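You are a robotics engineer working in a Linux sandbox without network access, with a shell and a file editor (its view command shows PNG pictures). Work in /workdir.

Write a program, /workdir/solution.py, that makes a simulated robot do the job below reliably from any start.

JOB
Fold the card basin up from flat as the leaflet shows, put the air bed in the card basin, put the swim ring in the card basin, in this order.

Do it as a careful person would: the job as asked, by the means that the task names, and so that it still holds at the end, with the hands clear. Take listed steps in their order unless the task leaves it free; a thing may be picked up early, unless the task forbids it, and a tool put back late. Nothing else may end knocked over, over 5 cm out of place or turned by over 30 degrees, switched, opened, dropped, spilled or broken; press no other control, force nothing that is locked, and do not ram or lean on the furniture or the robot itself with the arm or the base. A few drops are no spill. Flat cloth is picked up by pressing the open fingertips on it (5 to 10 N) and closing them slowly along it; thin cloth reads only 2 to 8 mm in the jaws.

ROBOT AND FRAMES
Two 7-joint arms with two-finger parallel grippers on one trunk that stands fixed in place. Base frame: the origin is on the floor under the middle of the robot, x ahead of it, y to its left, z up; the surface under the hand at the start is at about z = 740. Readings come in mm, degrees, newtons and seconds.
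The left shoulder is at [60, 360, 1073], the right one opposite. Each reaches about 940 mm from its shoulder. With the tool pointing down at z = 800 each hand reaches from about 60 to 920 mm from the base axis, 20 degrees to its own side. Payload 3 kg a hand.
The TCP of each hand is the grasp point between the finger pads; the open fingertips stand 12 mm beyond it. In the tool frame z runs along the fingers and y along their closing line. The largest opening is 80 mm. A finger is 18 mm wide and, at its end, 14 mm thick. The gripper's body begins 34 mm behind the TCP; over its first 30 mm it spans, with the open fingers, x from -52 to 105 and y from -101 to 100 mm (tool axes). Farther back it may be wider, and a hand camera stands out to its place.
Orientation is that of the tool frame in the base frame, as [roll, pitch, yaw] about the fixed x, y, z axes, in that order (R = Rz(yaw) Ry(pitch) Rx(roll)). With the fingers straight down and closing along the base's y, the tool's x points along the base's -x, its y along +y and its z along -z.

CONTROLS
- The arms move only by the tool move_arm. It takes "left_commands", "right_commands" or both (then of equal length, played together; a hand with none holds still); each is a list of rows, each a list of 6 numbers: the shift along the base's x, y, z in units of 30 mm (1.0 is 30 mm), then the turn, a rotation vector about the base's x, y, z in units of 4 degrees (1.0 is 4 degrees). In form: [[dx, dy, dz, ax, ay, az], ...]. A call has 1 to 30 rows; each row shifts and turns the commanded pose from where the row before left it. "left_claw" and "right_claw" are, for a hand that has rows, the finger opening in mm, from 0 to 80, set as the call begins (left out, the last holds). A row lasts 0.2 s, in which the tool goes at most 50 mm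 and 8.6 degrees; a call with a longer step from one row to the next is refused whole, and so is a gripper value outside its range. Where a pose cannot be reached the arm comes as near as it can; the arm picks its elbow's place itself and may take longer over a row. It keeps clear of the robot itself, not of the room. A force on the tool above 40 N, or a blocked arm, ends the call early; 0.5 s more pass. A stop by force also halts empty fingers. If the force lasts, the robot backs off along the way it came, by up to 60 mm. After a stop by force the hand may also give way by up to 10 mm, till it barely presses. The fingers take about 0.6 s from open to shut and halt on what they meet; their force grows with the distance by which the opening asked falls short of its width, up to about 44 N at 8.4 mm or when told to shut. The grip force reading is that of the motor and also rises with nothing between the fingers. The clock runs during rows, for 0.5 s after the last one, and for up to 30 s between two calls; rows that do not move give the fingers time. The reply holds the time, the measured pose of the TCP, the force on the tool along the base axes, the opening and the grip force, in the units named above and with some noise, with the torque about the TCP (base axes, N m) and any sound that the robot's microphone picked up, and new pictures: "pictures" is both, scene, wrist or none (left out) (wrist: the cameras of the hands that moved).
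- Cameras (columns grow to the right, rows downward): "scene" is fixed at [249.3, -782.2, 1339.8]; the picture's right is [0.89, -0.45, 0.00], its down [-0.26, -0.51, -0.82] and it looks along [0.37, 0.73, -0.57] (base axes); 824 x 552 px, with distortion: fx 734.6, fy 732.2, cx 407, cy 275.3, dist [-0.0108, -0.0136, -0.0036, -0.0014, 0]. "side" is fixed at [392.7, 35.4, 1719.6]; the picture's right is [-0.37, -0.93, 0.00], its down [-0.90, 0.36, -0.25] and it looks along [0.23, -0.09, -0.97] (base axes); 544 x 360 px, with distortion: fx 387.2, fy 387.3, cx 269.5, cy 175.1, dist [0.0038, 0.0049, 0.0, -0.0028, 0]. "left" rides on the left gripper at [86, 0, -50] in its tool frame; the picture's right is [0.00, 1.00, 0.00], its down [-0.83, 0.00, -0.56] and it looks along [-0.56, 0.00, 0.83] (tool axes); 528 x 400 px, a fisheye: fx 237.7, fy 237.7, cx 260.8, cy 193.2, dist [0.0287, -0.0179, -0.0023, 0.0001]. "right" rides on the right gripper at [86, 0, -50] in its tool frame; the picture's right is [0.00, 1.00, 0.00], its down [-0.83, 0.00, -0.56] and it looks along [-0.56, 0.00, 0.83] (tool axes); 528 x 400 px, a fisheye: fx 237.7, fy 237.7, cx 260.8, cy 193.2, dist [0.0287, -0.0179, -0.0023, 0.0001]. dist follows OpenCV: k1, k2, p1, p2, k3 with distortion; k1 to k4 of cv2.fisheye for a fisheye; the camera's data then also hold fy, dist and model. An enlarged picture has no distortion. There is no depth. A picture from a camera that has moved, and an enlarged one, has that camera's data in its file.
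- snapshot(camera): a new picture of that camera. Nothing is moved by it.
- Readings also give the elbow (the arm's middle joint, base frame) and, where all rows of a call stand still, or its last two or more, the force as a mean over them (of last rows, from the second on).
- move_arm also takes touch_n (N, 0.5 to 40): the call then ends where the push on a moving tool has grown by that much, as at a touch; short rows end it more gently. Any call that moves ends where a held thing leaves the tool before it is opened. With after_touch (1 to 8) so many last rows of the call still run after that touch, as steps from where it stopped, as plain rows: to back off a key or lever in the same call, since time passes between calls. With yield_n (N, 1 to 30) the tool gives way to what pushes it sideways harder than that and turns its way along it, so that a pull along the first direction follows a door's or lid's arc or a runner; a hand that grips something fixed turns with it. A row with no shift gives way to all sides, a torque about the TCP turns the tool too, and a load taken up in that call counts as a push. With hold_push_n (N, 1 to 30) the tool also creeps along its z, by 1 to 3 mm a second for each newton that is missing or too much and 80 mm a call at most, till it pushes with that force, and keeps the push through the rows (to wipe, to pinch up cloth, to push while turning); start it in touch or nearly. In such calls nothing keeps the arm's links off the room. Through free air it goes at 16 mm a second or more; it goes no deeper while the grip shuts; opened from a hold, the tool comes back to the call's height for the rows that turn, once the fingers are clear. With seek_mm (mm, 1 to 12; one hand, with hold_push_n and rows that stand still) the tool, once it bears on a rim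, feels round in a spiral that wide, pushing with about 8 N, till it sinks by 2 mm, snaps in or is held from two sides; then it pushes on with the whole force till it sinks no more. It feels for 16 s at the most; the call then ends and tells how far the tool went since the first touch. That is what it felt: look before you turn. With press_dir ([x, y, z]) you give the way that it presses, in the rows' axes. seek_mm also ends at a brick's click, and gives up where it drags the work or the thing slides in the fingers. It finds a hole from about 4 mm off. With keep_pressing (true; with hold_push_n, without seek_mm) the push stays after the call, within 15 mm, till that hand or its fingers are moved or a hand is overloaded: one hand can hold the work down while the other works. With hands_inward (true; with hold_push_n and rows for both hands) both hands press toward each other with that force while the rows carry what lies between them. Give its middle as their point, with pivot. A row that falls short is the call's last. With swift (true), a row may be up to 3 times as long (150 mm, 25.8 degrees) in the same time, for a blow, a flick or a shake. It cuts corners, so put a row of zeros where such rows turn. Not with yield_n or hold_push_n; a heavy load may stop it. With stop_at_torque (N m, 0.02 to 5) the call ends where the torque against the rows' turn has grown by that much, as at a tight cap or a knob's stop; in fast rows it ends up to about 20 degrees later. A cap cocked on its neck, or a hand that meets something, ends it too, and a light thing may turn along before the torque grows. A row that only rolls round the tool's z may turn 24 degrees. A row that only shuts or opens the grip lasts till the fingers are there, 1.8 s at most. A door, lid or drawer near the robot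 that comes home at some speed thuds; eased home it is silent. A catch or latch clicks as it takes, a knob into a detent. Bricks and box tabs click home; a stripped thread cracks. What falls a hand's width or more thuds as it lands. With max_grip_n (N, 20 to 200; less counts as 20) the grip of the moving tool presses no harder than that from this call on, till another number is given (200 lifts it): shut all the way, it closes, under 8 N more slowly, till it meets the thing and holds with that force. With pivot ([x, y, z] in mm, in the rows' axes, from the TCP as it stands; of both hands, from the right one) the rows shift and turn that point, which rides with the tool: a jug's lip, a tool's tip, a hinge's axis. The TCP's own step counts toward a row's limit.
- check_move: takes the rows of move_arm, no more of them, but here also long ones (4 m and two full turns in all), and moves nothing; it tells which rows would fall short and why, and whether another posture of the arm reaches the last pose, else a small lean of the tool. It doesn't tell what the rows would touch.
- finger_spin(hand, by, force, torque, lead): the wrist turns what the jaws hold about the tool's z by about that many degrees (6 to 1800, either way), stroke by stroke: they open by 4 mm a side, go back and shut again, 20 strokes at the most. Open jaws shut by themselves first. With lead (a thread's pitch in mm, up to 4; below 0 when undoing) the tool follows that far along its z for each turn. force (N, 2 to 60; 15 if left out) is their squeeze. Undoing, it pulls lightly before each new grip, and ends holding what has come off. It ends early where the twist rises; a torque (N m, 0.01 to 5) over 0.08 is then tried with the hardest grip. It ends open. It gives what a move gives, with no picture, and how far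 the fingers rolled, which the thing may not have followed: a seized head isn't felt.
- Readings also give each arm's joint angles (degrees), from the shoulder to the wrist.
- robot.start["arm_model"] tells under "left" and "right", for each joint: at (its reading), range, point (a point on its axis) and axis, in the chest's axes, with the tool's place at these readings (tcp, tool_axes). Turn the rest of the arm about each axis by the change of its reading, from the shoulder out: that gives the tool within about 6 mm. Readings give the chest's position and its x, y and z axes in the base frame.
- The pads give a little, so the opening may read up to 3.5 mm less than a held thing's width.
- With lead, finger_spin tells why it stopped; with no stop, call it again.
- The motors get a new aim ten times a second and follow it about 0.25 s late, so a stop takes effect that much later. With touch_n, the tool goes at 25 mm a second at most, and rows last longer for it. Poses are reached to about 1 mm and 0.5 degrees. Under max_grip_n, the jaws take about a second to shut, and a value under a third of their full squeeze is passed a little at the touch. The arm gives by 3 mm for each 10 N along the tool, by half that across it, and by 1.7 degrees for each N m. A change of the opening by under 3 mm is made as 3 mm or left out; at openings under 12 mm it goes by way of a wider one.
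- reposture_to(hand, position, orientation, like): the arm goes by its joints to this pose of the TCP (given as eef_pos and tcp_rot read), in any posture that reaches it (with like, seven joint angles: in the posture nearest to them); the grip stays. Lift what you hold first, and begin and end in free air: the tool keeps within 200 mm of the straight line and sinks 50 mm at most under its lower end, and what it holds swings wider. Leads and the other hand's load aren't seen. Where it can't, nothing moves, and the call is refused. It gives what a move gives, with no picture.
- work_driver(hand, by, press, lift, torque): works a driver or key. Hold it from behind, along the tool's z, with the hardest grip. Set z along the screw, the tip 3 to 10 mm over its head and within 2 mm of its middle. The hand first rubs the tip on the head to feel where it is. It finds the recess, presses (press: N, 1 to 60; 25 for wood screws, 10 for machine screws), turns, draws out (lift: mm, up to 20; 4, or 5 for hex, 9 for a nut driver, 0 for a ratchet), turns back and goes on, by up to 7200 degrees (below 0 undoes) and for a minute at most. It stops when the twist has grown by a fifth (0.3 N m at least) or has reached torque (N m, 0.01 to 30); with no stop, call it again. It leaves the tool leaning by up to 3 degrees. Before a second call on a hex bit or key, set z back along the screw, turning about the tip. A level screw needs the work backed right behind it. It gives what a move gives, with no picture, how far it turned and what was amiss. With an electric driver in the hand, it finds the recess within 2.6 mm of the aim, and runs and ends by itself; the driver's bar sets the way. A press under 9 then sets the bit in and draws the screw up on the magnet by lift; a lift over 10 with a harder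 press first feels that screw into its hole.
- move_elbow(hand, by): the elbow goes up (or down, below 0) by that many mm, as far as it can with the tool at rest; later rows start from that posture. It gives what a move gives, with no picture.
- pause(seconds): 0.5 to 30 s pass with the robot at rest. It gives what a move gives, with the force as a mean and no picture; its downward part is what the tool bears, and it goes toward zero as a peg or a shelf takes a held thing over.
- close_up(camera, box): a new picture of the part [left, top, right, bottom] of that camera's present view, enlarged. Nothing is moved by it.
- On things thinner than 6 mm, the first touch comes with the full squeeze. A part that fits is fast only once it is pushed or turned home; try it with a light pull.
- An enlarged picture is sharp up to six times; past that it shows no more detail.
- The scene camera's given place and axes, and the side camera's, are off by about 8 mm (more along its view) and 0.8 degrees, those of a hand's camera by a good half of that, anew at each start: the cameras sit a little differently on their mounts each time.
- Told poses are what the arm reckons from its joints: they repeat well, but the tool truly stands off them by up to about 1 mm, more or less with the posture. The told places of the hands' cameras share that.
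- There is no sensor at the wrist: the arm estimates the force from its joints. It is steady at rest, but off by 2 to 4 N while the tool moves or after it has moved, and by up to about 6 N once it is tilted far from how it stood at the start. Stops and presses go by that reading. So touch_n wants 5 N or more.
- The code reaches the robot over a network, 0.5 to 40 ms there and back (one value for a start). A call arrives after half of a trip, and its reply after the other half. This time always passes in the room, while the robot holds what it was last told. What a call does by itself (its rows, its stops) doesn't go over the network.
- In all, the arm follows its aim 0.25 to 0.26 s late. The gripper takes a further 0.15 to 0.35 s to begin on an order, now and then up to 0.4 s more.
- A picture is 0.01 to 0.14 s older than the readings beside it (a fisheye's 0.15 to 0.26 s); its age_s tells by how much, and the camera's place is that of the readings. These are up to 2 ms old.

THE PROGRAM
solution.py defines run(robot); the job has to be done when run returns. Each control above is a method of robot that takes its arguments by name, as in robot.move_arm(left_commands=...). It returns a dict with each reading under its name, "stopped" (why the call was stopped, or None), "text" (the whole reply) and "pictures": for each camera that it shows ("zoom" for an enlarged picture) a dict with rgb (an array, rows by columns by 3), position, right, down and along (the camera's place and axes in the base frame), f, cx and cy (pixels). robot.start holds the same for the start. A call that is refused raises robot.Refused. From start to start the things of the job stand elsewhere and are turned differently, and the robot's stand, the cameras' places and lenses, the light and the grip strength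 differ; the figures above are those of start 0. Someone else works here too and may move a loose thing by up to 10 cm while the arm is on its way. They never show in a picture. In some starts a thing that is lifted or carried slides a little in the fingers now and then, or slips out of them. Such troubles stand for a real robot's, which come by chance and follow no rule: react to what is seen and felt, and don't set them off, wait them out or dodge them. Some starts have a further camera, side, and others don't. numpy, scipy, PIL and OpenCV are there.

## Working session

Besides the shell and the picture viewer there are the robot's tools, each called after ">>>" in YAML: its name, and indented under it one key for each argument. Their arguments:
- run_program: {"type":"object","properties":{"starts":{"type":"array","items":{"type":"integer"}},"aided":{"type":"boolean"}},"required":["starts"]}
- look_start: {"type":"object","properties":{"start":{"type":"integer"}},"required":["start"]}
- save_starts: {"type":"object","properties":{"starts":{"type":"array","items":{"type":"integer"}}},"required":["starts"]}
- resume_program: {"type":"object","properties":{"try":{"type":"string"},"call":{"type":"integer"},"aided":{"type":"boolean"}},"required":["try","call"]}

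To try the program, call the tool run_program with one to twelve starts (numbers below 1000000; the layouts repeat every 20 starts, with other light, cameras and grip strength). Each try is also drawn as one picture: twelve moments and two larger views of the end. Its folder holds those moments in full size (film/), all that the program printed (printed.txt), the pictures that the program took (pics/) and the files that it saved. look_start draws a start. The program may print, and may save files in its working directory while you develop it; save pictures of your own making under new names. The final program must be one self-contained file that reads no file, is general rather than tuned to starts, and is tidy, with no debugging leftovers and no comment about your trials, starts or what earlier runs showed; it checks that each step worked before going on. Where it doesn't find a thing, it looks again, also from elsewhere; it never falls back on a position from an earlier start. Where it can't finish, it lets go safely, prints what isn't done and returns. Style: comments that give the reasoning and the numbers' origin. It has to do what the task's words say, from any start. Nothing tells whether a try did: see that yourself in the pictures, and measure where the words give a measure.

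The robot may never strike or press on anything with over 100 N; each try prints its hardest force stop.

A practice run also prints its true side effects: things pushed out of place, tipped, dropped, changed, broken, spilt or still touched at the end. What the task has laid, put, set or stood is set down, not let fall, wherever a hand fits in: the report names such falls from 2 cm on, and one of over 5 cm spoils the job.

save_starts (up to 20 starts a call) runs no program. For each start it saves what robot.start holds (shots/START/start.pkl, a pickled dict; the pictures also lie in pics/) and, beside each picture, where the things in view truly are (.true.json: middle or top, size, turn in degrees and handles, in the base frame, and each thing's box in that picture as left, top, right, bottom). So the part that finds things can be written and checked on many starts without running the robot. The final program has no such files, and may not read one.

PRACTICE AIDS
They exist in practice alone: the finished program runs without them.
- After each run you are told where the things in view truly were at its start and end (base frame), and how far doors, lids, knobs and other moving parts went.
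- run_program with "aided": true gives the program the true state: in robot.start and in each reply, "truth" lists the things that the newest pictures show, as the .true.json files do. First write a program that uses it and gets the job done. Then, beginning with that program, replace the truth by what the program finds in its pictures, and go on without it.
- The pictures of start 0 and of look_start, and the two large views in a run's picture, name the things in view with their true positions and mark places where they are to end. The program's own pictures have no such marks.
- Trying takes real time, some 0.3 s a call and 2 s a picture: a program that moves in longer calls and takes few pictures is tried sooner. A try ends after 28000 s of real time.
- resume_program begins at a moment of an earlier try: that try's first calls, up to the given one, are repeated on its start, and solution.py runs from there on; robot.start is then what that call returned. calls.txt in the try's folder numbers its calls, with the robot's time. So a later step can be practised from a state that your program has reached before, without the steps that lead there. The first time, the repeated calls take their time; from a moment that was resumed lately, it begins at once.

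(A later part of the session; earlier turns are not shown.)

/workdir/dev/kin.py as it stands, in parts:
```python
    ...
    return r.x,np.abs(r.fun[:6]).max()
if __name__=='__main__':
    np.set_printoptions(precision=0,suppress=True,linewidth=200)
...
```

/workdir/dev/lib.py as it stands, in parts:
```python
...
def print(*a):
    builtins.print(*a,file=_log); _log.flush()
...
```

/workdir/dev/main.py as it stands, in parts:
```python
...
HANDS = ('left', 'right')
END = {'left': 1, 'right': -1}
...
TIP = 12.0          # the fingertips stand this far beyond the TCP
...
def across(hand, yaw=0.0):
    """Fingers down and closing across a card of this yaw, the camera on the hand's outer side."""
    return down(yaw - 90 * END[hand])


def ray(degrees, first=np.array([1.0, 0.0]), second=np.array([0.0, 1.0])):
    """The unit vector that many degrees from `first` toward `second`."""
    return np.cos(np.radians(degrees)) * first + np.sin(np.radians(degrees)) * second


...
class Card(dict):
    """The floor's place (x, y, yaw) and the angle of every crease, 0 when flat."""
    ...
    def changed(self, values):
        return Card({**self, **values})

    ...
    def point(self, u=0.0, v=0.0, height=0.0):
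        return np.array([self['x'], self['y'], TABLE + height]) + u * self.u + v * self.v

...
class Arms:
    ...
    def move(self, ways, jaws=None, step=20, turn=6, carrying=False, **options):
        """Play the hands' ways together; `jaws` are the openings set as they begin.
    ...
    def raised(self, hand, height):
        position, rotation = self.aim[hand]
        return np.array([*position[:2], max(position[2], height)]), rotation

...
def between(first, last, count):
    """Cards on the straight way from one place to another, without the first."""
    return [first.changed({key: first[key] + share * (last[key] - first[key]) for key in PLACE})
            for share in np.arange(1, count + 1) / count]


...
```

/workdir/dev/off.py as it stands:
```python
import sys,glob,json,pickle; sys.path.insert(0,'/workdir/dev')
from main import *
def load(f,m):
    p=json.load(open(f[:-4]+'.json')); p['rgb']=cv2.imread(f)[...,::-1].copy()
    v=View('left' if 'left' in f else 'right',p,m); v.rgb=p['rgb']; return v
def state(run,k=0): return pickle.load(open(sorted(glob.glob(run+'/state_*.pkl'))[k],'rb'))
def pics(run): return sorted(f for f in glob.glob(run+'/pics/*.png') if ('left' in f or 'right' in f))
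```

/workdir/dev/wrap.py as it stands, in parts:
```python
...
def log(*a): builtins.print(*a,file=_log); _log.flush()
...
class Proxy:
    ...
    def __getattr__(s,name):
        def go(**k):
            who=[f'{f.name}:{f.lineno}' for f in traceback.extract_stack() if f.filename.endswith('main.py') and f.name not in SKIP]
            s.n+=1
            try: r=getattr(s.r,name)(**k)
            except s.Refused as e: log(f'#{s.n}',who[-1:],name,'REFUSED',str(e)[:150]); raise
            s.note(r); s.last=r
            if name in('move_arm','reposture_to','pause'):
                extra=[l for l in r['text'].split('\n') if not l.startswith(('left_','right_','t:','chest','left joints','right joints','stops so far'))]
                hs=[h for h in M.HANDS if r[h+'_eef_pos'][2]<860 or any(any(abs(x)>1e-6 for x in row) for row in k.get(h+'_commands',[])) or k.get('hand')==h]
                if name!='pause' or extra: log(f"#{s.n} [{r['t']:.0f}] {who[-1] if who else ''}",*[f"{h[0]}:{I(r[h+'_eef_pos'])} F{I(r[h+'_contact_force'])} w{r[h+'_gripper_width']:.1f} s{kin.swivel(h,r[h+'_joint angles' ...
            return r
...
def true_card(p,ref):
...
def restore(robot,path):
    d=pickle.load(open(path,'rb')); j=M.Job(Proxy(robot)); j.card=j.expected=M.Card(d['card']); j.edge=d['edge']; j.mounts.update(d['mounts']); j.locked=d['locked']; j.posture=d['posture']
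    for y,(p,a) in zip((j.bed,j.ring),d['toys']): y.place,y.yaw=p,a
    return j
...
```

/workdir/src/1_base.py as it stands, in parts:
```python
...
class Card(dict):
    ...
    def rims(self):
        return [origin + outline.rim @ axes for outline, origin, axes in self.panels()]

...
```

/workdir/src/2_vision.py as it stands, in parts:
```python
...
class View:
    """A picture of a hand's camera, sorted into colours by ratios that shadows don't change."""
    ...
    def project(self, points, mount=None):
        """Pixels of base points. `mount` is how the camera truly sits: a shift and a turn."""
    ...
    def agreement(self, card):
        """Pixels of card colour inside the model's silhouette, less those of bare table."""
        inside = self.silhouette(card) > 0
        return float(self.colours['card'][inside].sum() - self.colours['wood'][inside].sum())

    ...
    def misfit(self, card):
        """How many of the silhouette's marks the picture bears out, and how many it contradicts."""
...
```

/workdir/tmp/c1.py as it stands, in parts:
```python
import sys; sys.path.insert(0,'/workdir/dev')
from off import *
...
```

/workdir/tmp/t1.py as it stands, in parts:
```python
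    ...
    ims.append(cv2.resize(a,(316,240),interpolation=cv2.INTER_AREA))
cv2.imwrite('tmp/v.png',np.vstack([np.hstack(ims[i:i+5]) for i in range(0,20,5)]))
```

```bash
cd /workdir && ./lg 063_start7 all | grep -v stand_by | cut -c1-260 | sed -n '8,50p'; ./lg 063_start1 all | grep -v stand_by | cut -c1-200 | sed -n '14,45p'
```

```text
#14 [19] press:882 l:(610,122,754) F(-4,2,11) w49.9 s38(109,-60,44,-22) r:(644,-100,754) F(-2,-4,12) w49.9 s59(99,-75,60,-36)
#15 [23] drag:908 l:(494,160,754) F(4,-2,10) w49.5 s34(133,-70,35,-27) r:(461,-61,754) F(5,-5,12) w49.7 s55(127,-82,53,4)
== #22 look est (512.0,48.6,8.5) W 0 2 E 0 -1 -1 -1 R 1 2 -4 L -2 3 1   bed(616,-312)e(-3,2) ring(619,313)e(4,0)
        true (510.0,48.0,9.0) W 0 0
#23 [32] drag:901 l:(504,160,880) F(-1,0,0) w49.9 s31(137,-48,43,-28) r:(520,-64,880) F(0,-1,0) w49.9 s53(123,-65,62,-20)
#24 [33] press:881 l:(504,161,759) F(0,-1,-2) w49.9 s33(132,-67,35,-17) r:(520,-63,760) F(-1,-4,2) w49.9 s54(119,-78,54,-16)
#25 [36] press:882 l:(504,160,754) F(-3,4,13) w49.9 s33(131,-67,35,-16) r:(520,-63,754) F(-4,-6,12) w49.9 s54(118,-78,54,-16)
#26 [37] drag:908 l:(486,162,754) F(5,0,9) w49.9 s33(134,-69,34,-22) r:(470,-62,754) F(5,-5,12) w49.9 s53(126,-80,52,-1)
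== #33 look est (486.0,50.5,3.5) W -2 1 E 0 0 -1 -1 R -1 3 -2 L -3 4 2   bed(616,-312)e(-3,2) ring(617,312)e(2,-1)
        true (485.0,50.0,4.0) W 0 0
#34 [45] drag:901 l:(482,162,880) F(0,0,-1) w49.9 s32(140,-50,44,-28) r:(489,-61,880) F(0,-1,2) w49.9 s51(127,-64,60,-16)
#35 [46] press:881 l:(482,163,760) F(-1,0,-1) w49.9 s34(135,-70,35,-16) r:(489,-62,759) F(0,-2,2) w49.9 s51(124,-77,51,-10)
#36 [49] press:882 l:(482,162,754) F(-3,3,14) w49.9 s34(134,-71,35,-16) r:(490,-61,754) F(-1,-6,15) w49.9 s51(123,-78,51,-10)
#37 [50] drag:908 l:(481,162,754) F(2,2,13) w49.9 s34(135,-71,35,-18) r:(475,-62,754) F(5,-3,12) w49.7 s50(126,-78,50,-5)
== #44 look est (477.8,49.7,0.6) W -2 0 E 0 0 -1 -1 R -1 3 -1 L -3 6 0   bed(616,-312)e(-3,2) ring(615,311)e(0,-2)
        true (477.0,50.0,1.0) W 0 0
#45 [59] scoop:943 r:(384,-6,785) F(1,-2,0) w80.0 s28(139,-105,45,42)
#46 [62] press:881 l:(478,105,758) F(-1,0,0) w75.9 s36(131,-69,37,-12) r:(384,-6,786) F(-1,-2,1) w80.0 s28(139,-105,45,42)
#47 [64] press:882 l:(477,105,754) F(-4,4,14) w75.9 s36(130,-69,37,-12) r:(384,-6,786) F(-1,-2,1) w80.0 s28(139,-105,45,42)
#48 [70] scoop:946 l:(478,104,754) F(-2,2,13) w75.9 s36(130,-69,37,-12) r:(431,-6,792) F(-4,-2,1) w80.0 s29(133,-94,39,26)
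#49 [71] scoop:952 l:(478,104,754) F(0,1,13) w75.9 s36(130,-69,37,-12) r:(421,-6,788) F(0,-2,-1) w60.3 s29(134,-95,39,28)
#50 [72] scoop:952 l:(478,104,754) F(0,1,13) w75.9 s36(130,-69,37,-12) r:(412,-6,784) F(-2,-3,2) w40.5 s29(135,-96,40,29)
#51 [73] scoop:952 l:(478,104,754) F(0,1,13) w75.9 s36(130,-69,37,-12) r:(405,-6,782) F(-1,-3,1) w24.6 s29(135,-97,40,30)
#52 [74] scoop:952 l:(478,104,754) F(0,1,13) w75.9 s36(130,-69,37,-12) r:(399,-6,779) F(-3,-3,-1) w12.0 s29(136,-97,40,32)
#53 [75] scoop:954 l:(478,104,754) F(0,1,13) w75.9 s36(130,-69,37,-12) r:(395,-6,777) F(0,-2,-1) w11.7 s29(136,-98,40,32)
#54 [76] shut_on_wall:920 l:(478,104,754) F(-1,1,13) w75.9 s36(130,-69,37,-12) r:(395,-6,778) F(1,-1,4) w1.8 s29(136,-98,40,32)
#55 [80] scoop:958 l:(450,520,1000) F(-1,-2,-2) w75.9 s51(144,-51,69,-74) r:(395,-6,778) F(0,-3,3) w1.8 s29(136,-98,40,32)
#56 [84] scoop:961 r:(401,-6,781) F(0,-2,6) w1.8 s31(134,-83,36,16)
#57 [90] swing_round:976 r:(472,158,806) F(-1,-1,0) w1.8 s-144(24,-39,115,87) >> right hand out of reach, approached as far as the arm can: row 26 (row 26: the arm is stretched; short by 3.0 mm and 2.0 degrees)
!! lift the first long wall: a pose is out of reach
#58 [92] let_go:728 r:(471,158,806) F(-1,-4,0) w29.9 s35(28,-37,114,88) >> right hand out of reach, approached as far as the arm can: row 4 (row 4: the arm is stretched; short by 14.0 mm and 0.0 degrees)
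== #72 look est (471.3,48.7,62.0) W 0 45 E 0 0 -1 0 R 1 1 -3 L -3 6 0   bed(616,-312)e(-3,2) ring(616,311)e(1,-2)
        true (471.0,49.0,63.0) W 0 48
#73 [110] turn_first_wall_away:987 l:(450,520,1000) F(0,-3,-1) w80.0 s61(143,-58,76,-69)
#74 [114] turn_first_wall_away:988 r:(458,-150,980) F(0,-2,3) w79.6 s2(144,-3,46,-60)
#75 [117] take_wall:914 r:(477,146,814) F(0,-2,0) w30.6 s-12(28,4,113,65) >> right hand out of reach, approached as far as the arm can: row 15 (row 15: the arm is stretched; short by 17.0 mm and 5.0 degrees)
!! lift the first long wall: a pose is out of reach
#76 [119] let_go:728 r:(477,146,815) F(-2,-1,-1) w30.6 s-12(28,4,113,65) >> right hand out of reach, approached as far as the arm can: row 4 (row 4: the arm is stretched; short by 14.0 mm and 0.0 degrees)
== #90 look est (471.2,48.7,-118.0) W 46 0 E 0 -1 0 0 R -3 3 0 L 1 1 -3   bed(618,-305)e(-1,9) ring(616,311)e(1,-2)
        true (471.0,49.0,-117.0) W 48 0
#91 [139] turn_first_wall_away:987 l:(450,520,1000) F(-1,-3,0) w80.0 s64(142,-60,79,-68)
#92 [143] turn_first_wall_away:988 r:(451,-151,980) F(-2,-3,0) w80.0 s3(145,-4,45,-59)
#93 [146] take_wall:914 r:(476,148,813) F(-2,-1,-2) w29.9 s-11(31,3,112,66) >> right hand out of reach, approached as far as the arm can: row 15 (row 15: the arm is stretched; short by 15.0 mm and 5.0 degrees)
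#22 [34] set_down:814 l:(451,344,870) F(0,-1,0) w80.0 s25(155,-47,35,35)
== #32 look est (516.3,-136.5,17.3) W 1 1 E 0 -1 -1 -1 R 1 -1 0 L 0 0 0   bed(543,-417)e(-2,-1) ring(451,345)e(0,1)
        true (516.0,-136.0,18.0) W 0 0
#33 [44] drag:901 l:(499,-26,880) F(-1,0,-1) w52.0 s51(115,-62,62,-2) r:(533,-247,880) F(0,1,0) w52.0 s38(136,-55,49,-48)
#34 [46] press:881 l:(499,-26,759) F(0,2,1) w49.0 s52(112,-73,54,2) r:(534,-247,759) F(0,1,1) w49.0 s39(131,-72,40,-38)
#35 [48] press:882 l:(499,-26,754) F(-2,3,13) w49.0 s52(111,-73,53,2) r:(534,-248,755) F(-4,-1,17) w49.0 s39(131,-72,40,-38)
#36 [49] drag:908 l:(488,-7,754) F(-2,0,0) w49.0 s50(116,-74,51,1) r:(517,-229,755) F(-3,2,0) w49.0 s38(133,-73,39,-33) >> stopped in row 5 (right hand): the force on the tool passed its limit at 40 N
!! draw the blank to the table's edge: stopped in row 5 (right hand): the force on the tool passed its limit at 40 N (the readings are from after the stop)
#37 [51] let_go:728 l:(488,-7,799) F(-1,0,0) w49.0 s50(118,-70,54,0) r:(517,-229,755) F(-2,0,1) w49.0 s38(133,-73,39,-33)
#38 [53] let_go:728 l:(488,-7,799) F(0,0,0) w49.0 s50(118,-70,54,0) r:(517,-230,800) F(-1,1,0) w49.0 s37(136,-65,41,-37)
== #45 look est (504.8,-116.8,16.6) W 1 0 E 0 -1 -1 0 R 0 -1 0 L 3 -29 25   bed(543,-416)e(-2,0) ring(451,345)e(0,1)
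        true (505.0,-116.0,17.0) W 0 0
#46 [60] drag:901 l:(489,-6,880) F(-1,0,1) w52.0 s50(120,-62,60,-3) r:(521,-227,879) F(0,0,1) w51.8 s37(137,-54,48,-45)
#47 [62] press:881 l:(488,-6,759) F(0,0,1) w49.0 s51(116,-74,53,2) r:(521,-228,759) F(-1,0,1) w48.8 s39(132,-72,40,-35)
#48 [64] press:882 l:(488,-6,754) F(-2,4,12) w49.0 s51(116,-74,52,2) r:(521,-228,755) F(-3,-4,18) w48.8 s39(132,-72,39,-35)
#49 [66] drag:908 l:(474,18,754) F(0,-1,-1) w49.0 s50(121,-76,50,1) r:(499,-207,755) F(-1,0,1) w48.8 s38(134,-73,38,-28) >> stopped in row 6 (right hand): the force on the tool passed its limit at 57 
!! draw the blank to the table's edge: stopped in row 6 (right hand): the force on the tool passed its limit at 57 N (the readings are from after the stop)
#50 [68] let_go:728 l:(474,18,800) F(-1,0,-1) w49.0 s49(123,-71,52,-1) r:(500,-206,755) F(-1,1,1) w48.8 s38(134,-74,38,-28)
#51 [70] let_go:728 l:(474,18,799) F(-2,0,0) w49.0 s49(123,-71,52,-1) r:(499,-206,800) F(-1,0,0) w48.8 s36(137,-66,40,-32)
== #58 look est (489.7,-92.0,15.3) W 1 1 E 0 -1 -1 -1 R 1 -2 -1 L 3 -27 23   bed(543,-416)e(-2,0) ring(451,345)e(0,1)
        true (489.0,-92.0,16.0) W 0 0
#59 [77] drag:901 l:(475,19,880) F(-1,0,0) w52.0 s59(124,-70,67,0) r:(504,-204,880) F(-1,1,0) w63.8 s36(139,-53,46,-41)
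#60 [79] press:881 l:(474,19,760) F(-1,1,0) w49.0 s60(121,-82,58,4) r:(505,-203,759) F(0,2,0) w51.8 s37(134,-72,38,-30)
#61 [82] press:882 l:(474,19,754) F(-1,5,13) w49.0 s60(120,-82,58,4) r:(505,-204,755) F(-2,-3,17) w51.7 s37(133,-72,38,-30)
#62 [83] drag:908 l:(465,36,754) F(-2,0,2) w49.0 s59(124,-83,56,3) r:(489,-188,756) F(0,0,1) w49.0 s37(135,-73,37,-25) >> stopped in row 5 (right hand): the force on the tool passed its limit at 47 N 
!! draw the blank to the table's edge: stopped in row 5 (right hand): the force on the tool passed its limit at 47 N (the readings are from after the stop)
#63 [85] let_go:728 l:(465,35,799) F(0,-1,-1) w49.0 s58(126,-78,59,1) r:(489,-188,755) F(0,1,0) w49.0 s37(135,-73,37,-25)
#64 [87] let_go:728 l:(465,35,799) F(0,-1,-1) w49.0 s58(126,-78,59,1) r:(489,-188,800) F(-1,1,1) w49.0 s35(138,-65,39,-30)
== #71 look est (478.4,-74.5,14.5) W 1 0 E 0 -1 -1 -1 R 0 -2 0 L 2 -24 21   bed(543,-416)e(-2,0) ring(451,345)e(0,1)
        true (478.0,-74.0,15.0) W 0 0
#72 [94] drag:901 l:(464,36,880) F(-1,-1,0) w56.0 s54(128,-66,62,-2) r:(492,-185,879) F(0,0,1) w49.8 s34(140,-53,46,-39)
#73 [96] press:881 l:(464,36,759) F(-1,0,0) w49.0 s54(125,-80,53,4) r:(492,-186,759) F(0,0,-1) w49.8 s36(135,-72,37,-27)
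```

```bash
cd /workdir && cat > solution.py <<'P'
import sys; sys.path.insert(0,'/workdir/dev')
import wrap, main as M, traceback, numpy as np
from main import *
def run(robot):
    j=wrap.restore(robot,'/workdir/runs/063_start1/state_032.pkl'); a=j.arms
    def true():
        j.robot.snapshot(camera='left'); return wrap.true_card(j.robot,j.card)
    home=Card(j.card); away=home.changed({'x':home['x']-50,'y':home['y']+80,'yaw':home['yaw']-8})
    for depth,step,opt in [(4.75,4,{}),(4.75,4,{}),(2.5,8,{}),(2.5,8,{}),(2.5,4,{}),(2.5,4,{}),(1.5,8,{}),(1.5,8,{}),(2,6,dict(hold_push_n=7)),(2,6,dict(hold_push_n=7)),(4.75,2,{}),(4.75,2,{})]:
        card=true(); goal=away if np.linalg.norm(card.point()-home.point())<np.linalg.norm(card.point()-away.point()) else home
        line=(card['yaw']-goal['yaw'])/2-card['yaw']
        def tips(place,height):
            hd=place['yaw']+line
            return {h:(place.point(height=height)+112*END[h]*ray(hd+90,X,Y)+(TIP+.5)*Z,across(h,hd)) for h in HANDS}
        try:
            a.move({h:[tips(card,30)[h],tips(card,7)[h]] for h in HANDS},dict.fromkeys(HANDS,50))
            a.move({h:[(*tips(card,2)[h],3),(*tips(card,2-depth)[h],int(depth*1.5)+1)] for h in HANDS})
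            f0=[a.reading[h+'_contact_force'][2] for h in HANDS]
            rows=int(np.linalg.norm(goal.point()-card.point())/step)
            a.move({h:[(*tips(p,2-depth)[h],1) for p in between(card,goal,rows)] for h in HANDS},**opt); res='ok'
        except Snag as e: res=str(e)[:90]
        f1=[a.reading[h+'_contact_force'][2] for h in HANDS]
        a.move({h:[a.raised(h,785)] for h in HANDS})
        t=true(); wrap.log('!!',depth,step,opt,res,f0,f1,'wanted',np.round(goal.point()-card.point())[:2],round(goal['yaw']-card['yaw']),'got',np.round(t.point()-card.point())[:2],round(t['yaw']-card['yaw']))
P
```

```text
(no output)
```

>>> resume_program:
  try: "063_start1"
  call: 32
  aided: true

```text
start 1: the program ran to its end; ended at 140 s after 74 calls; force stops 4, the hardest at 40 N; side effects: none; picture: runs/064_start1/film.png
truly, at the start (base frame, mm): card basin middle [516.0, -136.0, 741.0], turned 108.0 degrees; air bed middle [545.0, -416.0, 749.0], turned 168.0 degrees; card basin top [513.0, -137.0, 742.0], turned 108.0 degrees; swim ring middle [525.0, 131.0, 749.0], turned -93.0 degrees; card basin right inner wall middle [463.0, 31.0, 741.0], turned to 0.0 degrees (shut 90.0, open 0.0); card basin right wall top middle [471.0, 7.0, 741.0], turned to 0.0 degrees (shut 90.0, open 0.0); card basin right outer wall middle [479.0, -18.0, 741.0], turned to 0.0 degrees (shut 90.0, open 0.0); card basin right front ear middle [564.0, 14.0, 741.0], turned to 0.0 degrees (shut 90.0, open 0.0); card basin right back ear middle [391.0, -41.0, 741.0], turned to 0.0 degrees (shut 90.0, open 0.0); card basin left inner wall middle [570.0, -303.0, 741.0], turned to 0.0 degrees (shut 90.0, open 0.0); card basin left back ear middle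 [469.0, -286.0, 741.0], turned to 0.0 degrees (shut 90.0, open 0.0); card basin left wall top middle [562.0, -279.0, 741.0], turned to 0.0 degrees (shut 90.0, open 0.0); card basin left outer wall middle [554.0, -255.0, 741.0], turned to 0.0 degrees (shut 90.0, open 0.0); card basin front wall middle [604.0, -108.0, 741.0], turned to 0.0 degrees (shut 90.0, open 0.0); card basin back wall middle [429.0, -164.0, 741.0], turned to -0.0 degrees (shut 90.0, open 0.0); card basin left front ear middle [642.0, -231.0, 741.0], turned to 0.0 degrees (shut 90.0, open 0.0)
truly, at the end (base frame, mm): card basin middle [509.0, -128.0, 741.0], turned 107.0 degrees; air bed middle [545.0, -416.0, 749.0], turned 168.0 degrees; card basin top [505.0, -130.0, 742.0], turned 107.0 degrees; swim ring middle [451.0, 344.0, 749.0], turned -93.0 degrees; card basin left outer wall middle [546.0, -247.0, 741.0], turned to -0.0 degrees (shut 90.0, open 0.0); card basin right outer wall middle [471.0, -10.0, 741.0], turned to 0.0 degrees (shut 90.0, open 0.0); card basin left wall top middle [553.0, -272.0, 741.0], turned to 0.2 degrees (shut 90.0, open 0.0); card basin right wall top middle [464.0, 15.0, 741.0], turned to 0.6 degrees (shut 90.0, open 0.0); card basin right front ear middle [557.0, 21.0, 741.0], turned to 0.0 degrees (shut 90.0, open 0.0); card basin left back ear middle [460.0, -278.0, 741.0], turned to 0.0 degrees (shut 90.0, open 0.0); card basin left inner wall middle [561.0, -296.0, 741.0], turned to 0.0 degrees (shut 90.0, open 0.0); card basin right inner wall middle [456.0, 39.0, 741.0], turned to -0.0 degrees (shut 90.0, open 0.0); card basin front wall middle [597.0, -101.0, 741.0], turned to 0.0 degrees (shut 90.0, open 0.0); card basin left front ear middle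 [633.0, -224.0, 741.0], turned to 0.0 degrees (shut 90.0, open 0.0); card basin right back ear middle [384.0, -33.0, 741.0], turned to 0.0 degrees (shut 90.0, open 0.0); card basin back wall middle [421.0, -156.0, 741.0], turned to 0.0 degrees (shut 90.0, open 0.0)
truly, parts that move: card basin right inner wall turns from 90 (shut) to 0 (open) degrees: 0 at the start, 0 to 0 on the way, -0 at the end; card basin right wall top turns from 90 (shut) to 0 (open) degrees: 0 at the start, 0 to 0.6 on the way, 0.6 at the end; card basin right outer wall turns from 90 (shut) to 0 (open) degrees: 0 at the start, 0 to 0 on the way, 0 at the end; card basin right front ear turns from 90 (shut) to 0 (open) degrees: 0 at the start, 0 to 0.1 on the way, 0 at the end; card basin right back ear turns from 90 (shut) to 0 (open) degrees: 0 at the start, 0 to 0 on the way, 0 at the end; card basin left inner wall turns from 90 (shut) to 0 (open) degrees: 0 at the start, 0 to 0 on the way, 0 at the end; card basin left back ear turns from 90 (shut) to 0 (open) degrees: 0 at the start, 0 to 0 on the way, 0 at the end; card basin left wall top turns from 90 (shut) to 0 (open) degrees: 0 at the start, 0 to 0.2 on the way, 0.2 at the end
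```

```bash
cd /workdir; grep '!!' $(ls -d runs/*/ | tail -1)log.txt | cut -c1-250
```

```text
!! 4.75 4 {} ok [11.6, 16.8] [9.0, 17.9] wanted [-50.  79.] -9 got [-31.  71.] -5
!! 4.75 4 {} ok [10.2, 18.0] [9.9, 15.5] wanted [ 31. -72.] 4 got [ 20. -64.] 3
!! 2.5 8 {} stopped in row 5 (right hand): the force on the tool passed its limit at 40 N (the reading [5.2, 8.7] [1.2, 0.4] wanted [-39.  72.] -7 got [-7. 18.] -1
!! 2.5 8 {} ok [5.9, 10.1] [5.8, 18.3] wanted [-32.  54.] -6 got [-20.  46.] -3
!! 2.5 4 {} ok [5.4, 10.5] [7.6, 10.6] wanted [ 38. -72.] 5 got [ 26. -63.] 4
!! 2.5 4 {} ok [4.8, 8.9] [5.2, 8.6] wanted [-38.  71.] -7 got [-23.  63.] -3
!! 1.5 8 {} stopped in row 3 (left hand): the force on the tool passed its limit at 40 N (the readings [3.8, 6.7] [0.7, 2.0] wanted [ 35. -72.] 4 got [  6. -14.] 1
!! 1.5 8 {} stopped in row 5 (left hand): the force on the tool passed its limit at 40 N (the readings [2.0, 6.5] [0.0, 1.7] wanted [ 29. -58.] 3 got [ 10. -20.] 1
!! 2 6 {'hold_push_n': 7} stopped in row 3 (right hand): the force on the tool passed its limit at 40 N (the reading [5.1, 8.5] [2.9, -0.6] wanted [-31.  42.] -6 got [-2.  5.] -1
!! 2 6 {'hold_push_n': 7} ok [5.9, 8.5] [9.0, 2.0] wanted [ 21. -43.] 3 got [ 15. -36.] 3
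!! 4.75 2 {} ok [11.9, 14.8] [10.8, 14.9] wanted [-44.  73.] -8 got [-29.  67.] -3
!! 4.75 2 {} ok [13.1, 13.7] [13.2, 13.4] wanted [ 35. -74.] 3 got [ 28. -65.] 3
```

```bash
cd /workdir && cat > tmp/f1.py <<'P'
import sys; sys.path.insert(0,'/workdir/dev')
from off import *
import os
def snaps(run):
    """call number -> picture file"""
    calls=[l for l in open(run+'/calls.txt') if 'snapshot' in l]
    return calls
def views_at(run,n):
    st=pickle.load(open(f'{run}/state_{n:03d}.pkl','rb'))
    cs=[int(re.match(r'\s*(\d+)',l).group(1)) for l in open(run+'/calls.txt') if 'snapshot' in l]
    fs=[f for f in pics(run) if not os.path.basename(f).startswith('000')]
    fs=fs[-len(cs):] if len(fs)>=len(cs) else fs
    cs=cs[-len(fs):]
    return st,[load(f,st['mounts']) for c,f in zip(cs,fs) if n-1<=c<=n]
def draw(vs,cards,out='tmp/v.png',k=1.5):
    ims=[]
    for v in vs:
        a=cv2.resize(v.rgb[...,::-1].copy(),None,fx=k,fy=k,interpolation=cv2.INTER_CUBIC)
        for c,col in zip(cards,((0,0,255),(0,255,0))):
            for rim in c.rims(): cv2.polylines(a,[np.round(((v.project(rim)+.5)*k-.5)*16).astype(np.int32)],True,col,1,cv2.LINE_AA,4)
        ims.append(a)
    cv2.imwrite(out,np.hstack(ims))
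if __name__=='__main__':
    st,vs=views_at(sys.argv[1],int(sys.argv[2])); c=Card(st['card']); t=c.changed(st['true'])
    print([v.misfit(c) for v in vs],[v.agreement(c) for v in vs],[v.misfit(t) for v in vs],[v.agreement(t) for v in vs]); draw(vs,[c,t],k=1.3)
P
head -5 runs/063_start0/calls.txt | cut -c1-150; python3 tmp/f1.py runs/063_start0 86
```

```text
1 2.0 s move_arm
2 3.1 s pause
3 3.1 s snapshot
4 3.1 s snapshot
5 4.1 s move_arm
[(95, 1), (121, 5)] [13560.0, 22529.0] [(122, 1), (122, 5)] [13558.0, 22523.0]
```

View /workdir/tmp/v.png

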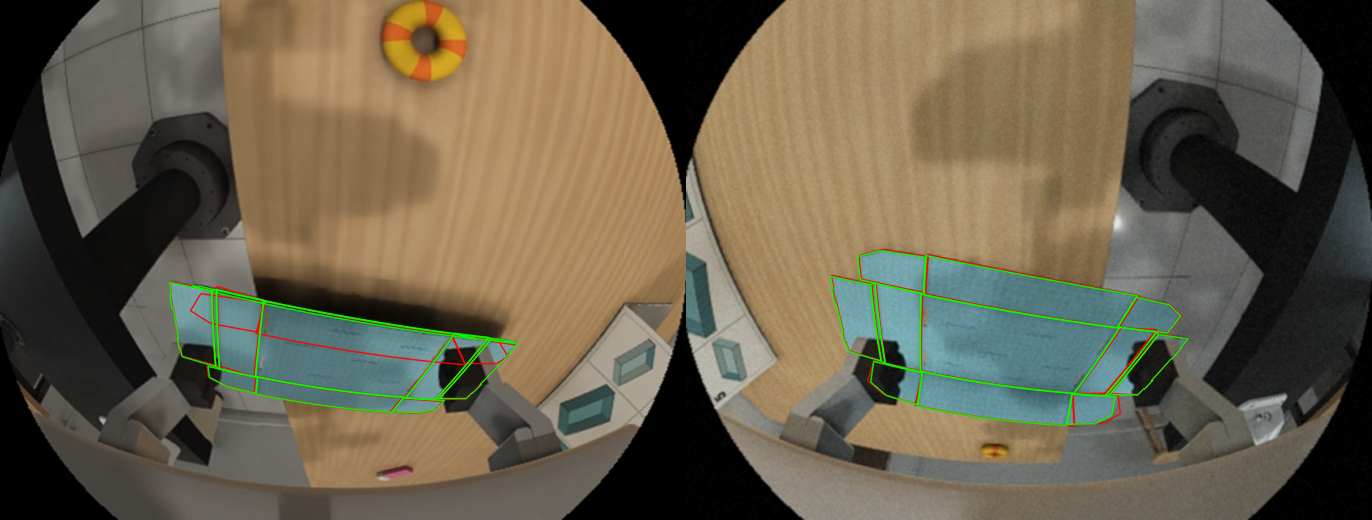

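```bash
cd /workdir && python3 tmp/f1.py runs/063_start3 401
```

```text
[(234, 1), (258, 0)] [11207.0, 11673.0] [(246, 0), (241, 0)] [11319.0, 11685.0]
```

View /workdir/tmp/v.png

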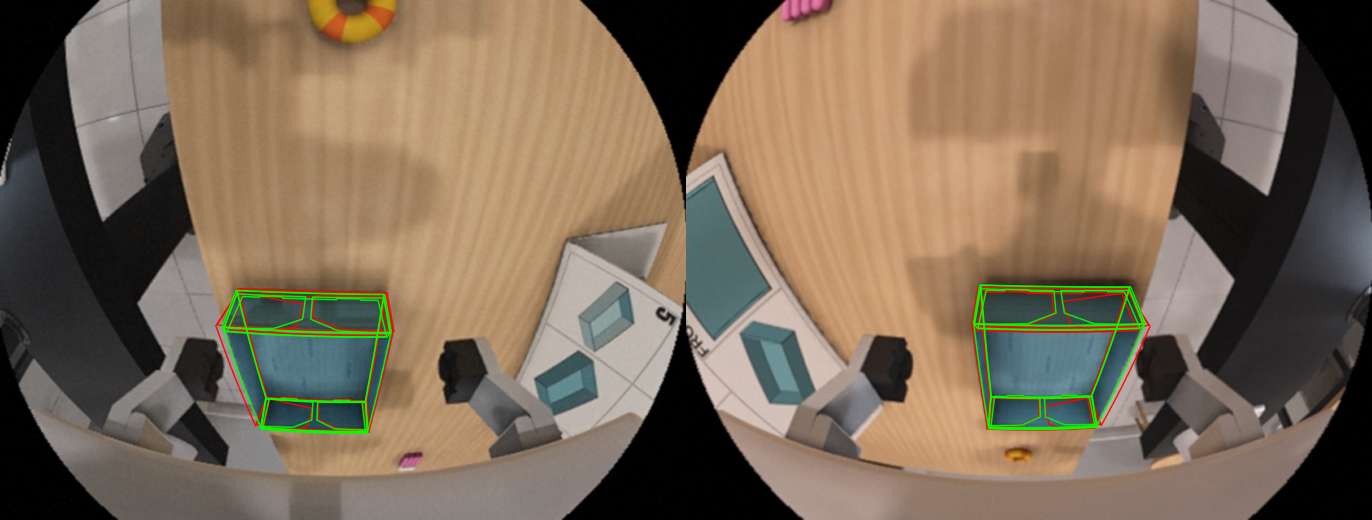

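```bash
cd /workdir && cat > tmp/c2.py <<'P'
import sys; sys.path.insert(0,'/workdir/dev')
from off import *
ims=[]
for s in range(20):
    st=pickle.load(open(f'shots/{s}/start.pkl','rb')); h='left'; p=st['pictures'][h]
    R=Rotation.from_euler('xyz',st[h+'_tcp_rot'],degrees=True).as_matrix(); t=np.array(st[h+'_eef_pos'])
    print(s,np.round((np.array(p['position'])-t)@R),np.round(np.array(p['along'])@R,2),p['rgb'].shape,round(p['f']),round(p['cx']),round(p['cy']),p.get('model'),st['chest position'],np.round(st['left_elbow']))
    if s<6:
        v=View(h,p,{h:np.zeros(6)}); a=p['rgb'][...,::-1].copy()
        for side in(-1,1):
            pts=np.array([(x,side*y,z) for x,y,z in[(x,y,z) for x in(-13,13) for y,z in((36,15),(58,15),(36,-12),(72,-12),(55,-36),(85,-36))]],float)
            cv2.polylines(a,[cv2.convexHull(v.project(t+pts@R.T).astype(np.int32))],True,(0,0,255))
        pts=np.array([(34,y,-32) for y in range(-110,111,10)],float); cv2.polylines(a,[v.project(t+pts@R.T).astype(np.int32)],False,(0,0,255))
        ims.append(a[200:])
cv2.imwrite('tmp/v.png',np.vstack([np.hstack(ims[i:i+2]) for i in(0,2,4)]))
P
python3 tmp/c2.py
```

```text
0 [ 86.  -0. -51.] [-0.56 -0.    0.83] (400, 528, 3) 238 261 193 fisheye [-0.0, 0.1, 1073.1] [ 195.  316. 1367.]
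1 [ 86.  -0. -51.] [-0.56 -0.    0.83] (400, 528, 3) 238 261 193 fisheye [0.0, 0.2, 1073.1] [ 139.  304. 1385.]
2 [ 85.  -0. -51.] [-0.56 -0.    0.83] (400, 528, 3) 238 261 193 fisheye [0.1, 0.1, 1073.2] [  82.  346. 1399.]
3 [ 85.   1. -51.] [-0.56 -0.    0.83] (400, 528, 3) 238 261 193 fisheye [0.0, 0.0, 1073.0] [ 143.  336. 1388.]
4 [ 87.   1. -51.] [-0.56  0.    0.83] (400, 528, 3) 238 261 193 fisheye [0.1, 0.2, 1073.0] [ 120.  347. 1394.]
5 [ 86.  -1. -51.] [-0.56  0.    0.83] (400, 528, 3) 238 261 193 fisheye [-0.1, -0.1, 1073.0] [ 222.  304. 1351.]
6 [ 86.  -1. -50.] [-0.56 -0.    0.83] (400, 528, 3) 238 261 193 fisheye [-0.1, 0.0, 1072.9] [  51.  351. 1399.]
7 [ 85.  -0. -50.] [-0.56  0.    0.83] (400, 528, 3) 238 261 193 fisheye [-0.1, -0.0, 1073.0] [ 190.  341. 1372.]
8 [ 86.   1. -50.] [-0.56  0.    0.83] (400, 528, 3) 238 261 193 fisheye [-0.1, 0.1, 1073.1] [ 183.  311. 1372.]
9 [ 87.   0. -51.] [-0.56 -0.    0.83] (400, 528, 3) 238 261 193 fisheye [0.1, -0.0, 1073.3] [  -0.  354. 1394.]
10 [ 86.   0. -50.] [-0.56 -0.    0.83] (400, 528, 3) 238 261 193 fisheye [0.0, -0.0, 1072.9] [ 110.  323. 1394.]
11 [ 83.  -1. -46.] [-0.56  0.    0.83] (400, 528, 3) 238 261 193 fisheye [0.2, -0.0, 1072.9] [  47.  353. 1399.]
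12 [ 87.  -1. -51.] [-0.56 -0.    0.83] (400, 528, 3) 238 261 193 fisheye [0.1, 0.0, 1073.2] [ 122.  327. 1392.]
13 [ 86.  -1. -51.] [-0.56 -0.    0.83] (400, 528, 3) 238 261 193 fisheye [-0.2, 0.1, 1073.0] [ 221.  301. 1351.]
14 [ 86.   0. -51.] [-0.56  0.    0.83] (400, 528, 3) 238 261 193 fisheye [-0.0, -0.1, 1073.1] [  53.  349. 1399.]
15 [ 87.   1. -51.] [-0.56 -0.    0.83] (400, 528, 3) 238 261 193 fisheye [0.0, 0.1, 1073.1] [ 242.  304. 1339.]
16 [ 87.   0. -51.] [-0.56  0.    0.83] (400, 528, 3) 238 261 193 fisheye [-0.0, 0.1, 1073.2] [ 131.  348. 1392.]
17 [ 87.   0. -50.] [-0.56 -0.    0.83] (400, 528, 3) 238 261 193 fisheye [-0.1, 0.2, 1072.9] [  61.  352. 1399.]
18 [ 86.   1. -51.] [-0.56 -0.    0.83] (400, 528, 3) 238 261 193 fisheye [-0.0, 0.1, 1073.1] [  83.  353. 1399.]
19 [ 86.  -1. -51.] [-0.56  0.    0.83] (400, 528, 3) 238 261 193 fisheye [0.1, 0.0, 1073.0] [ 133.  325. 1389.]
```

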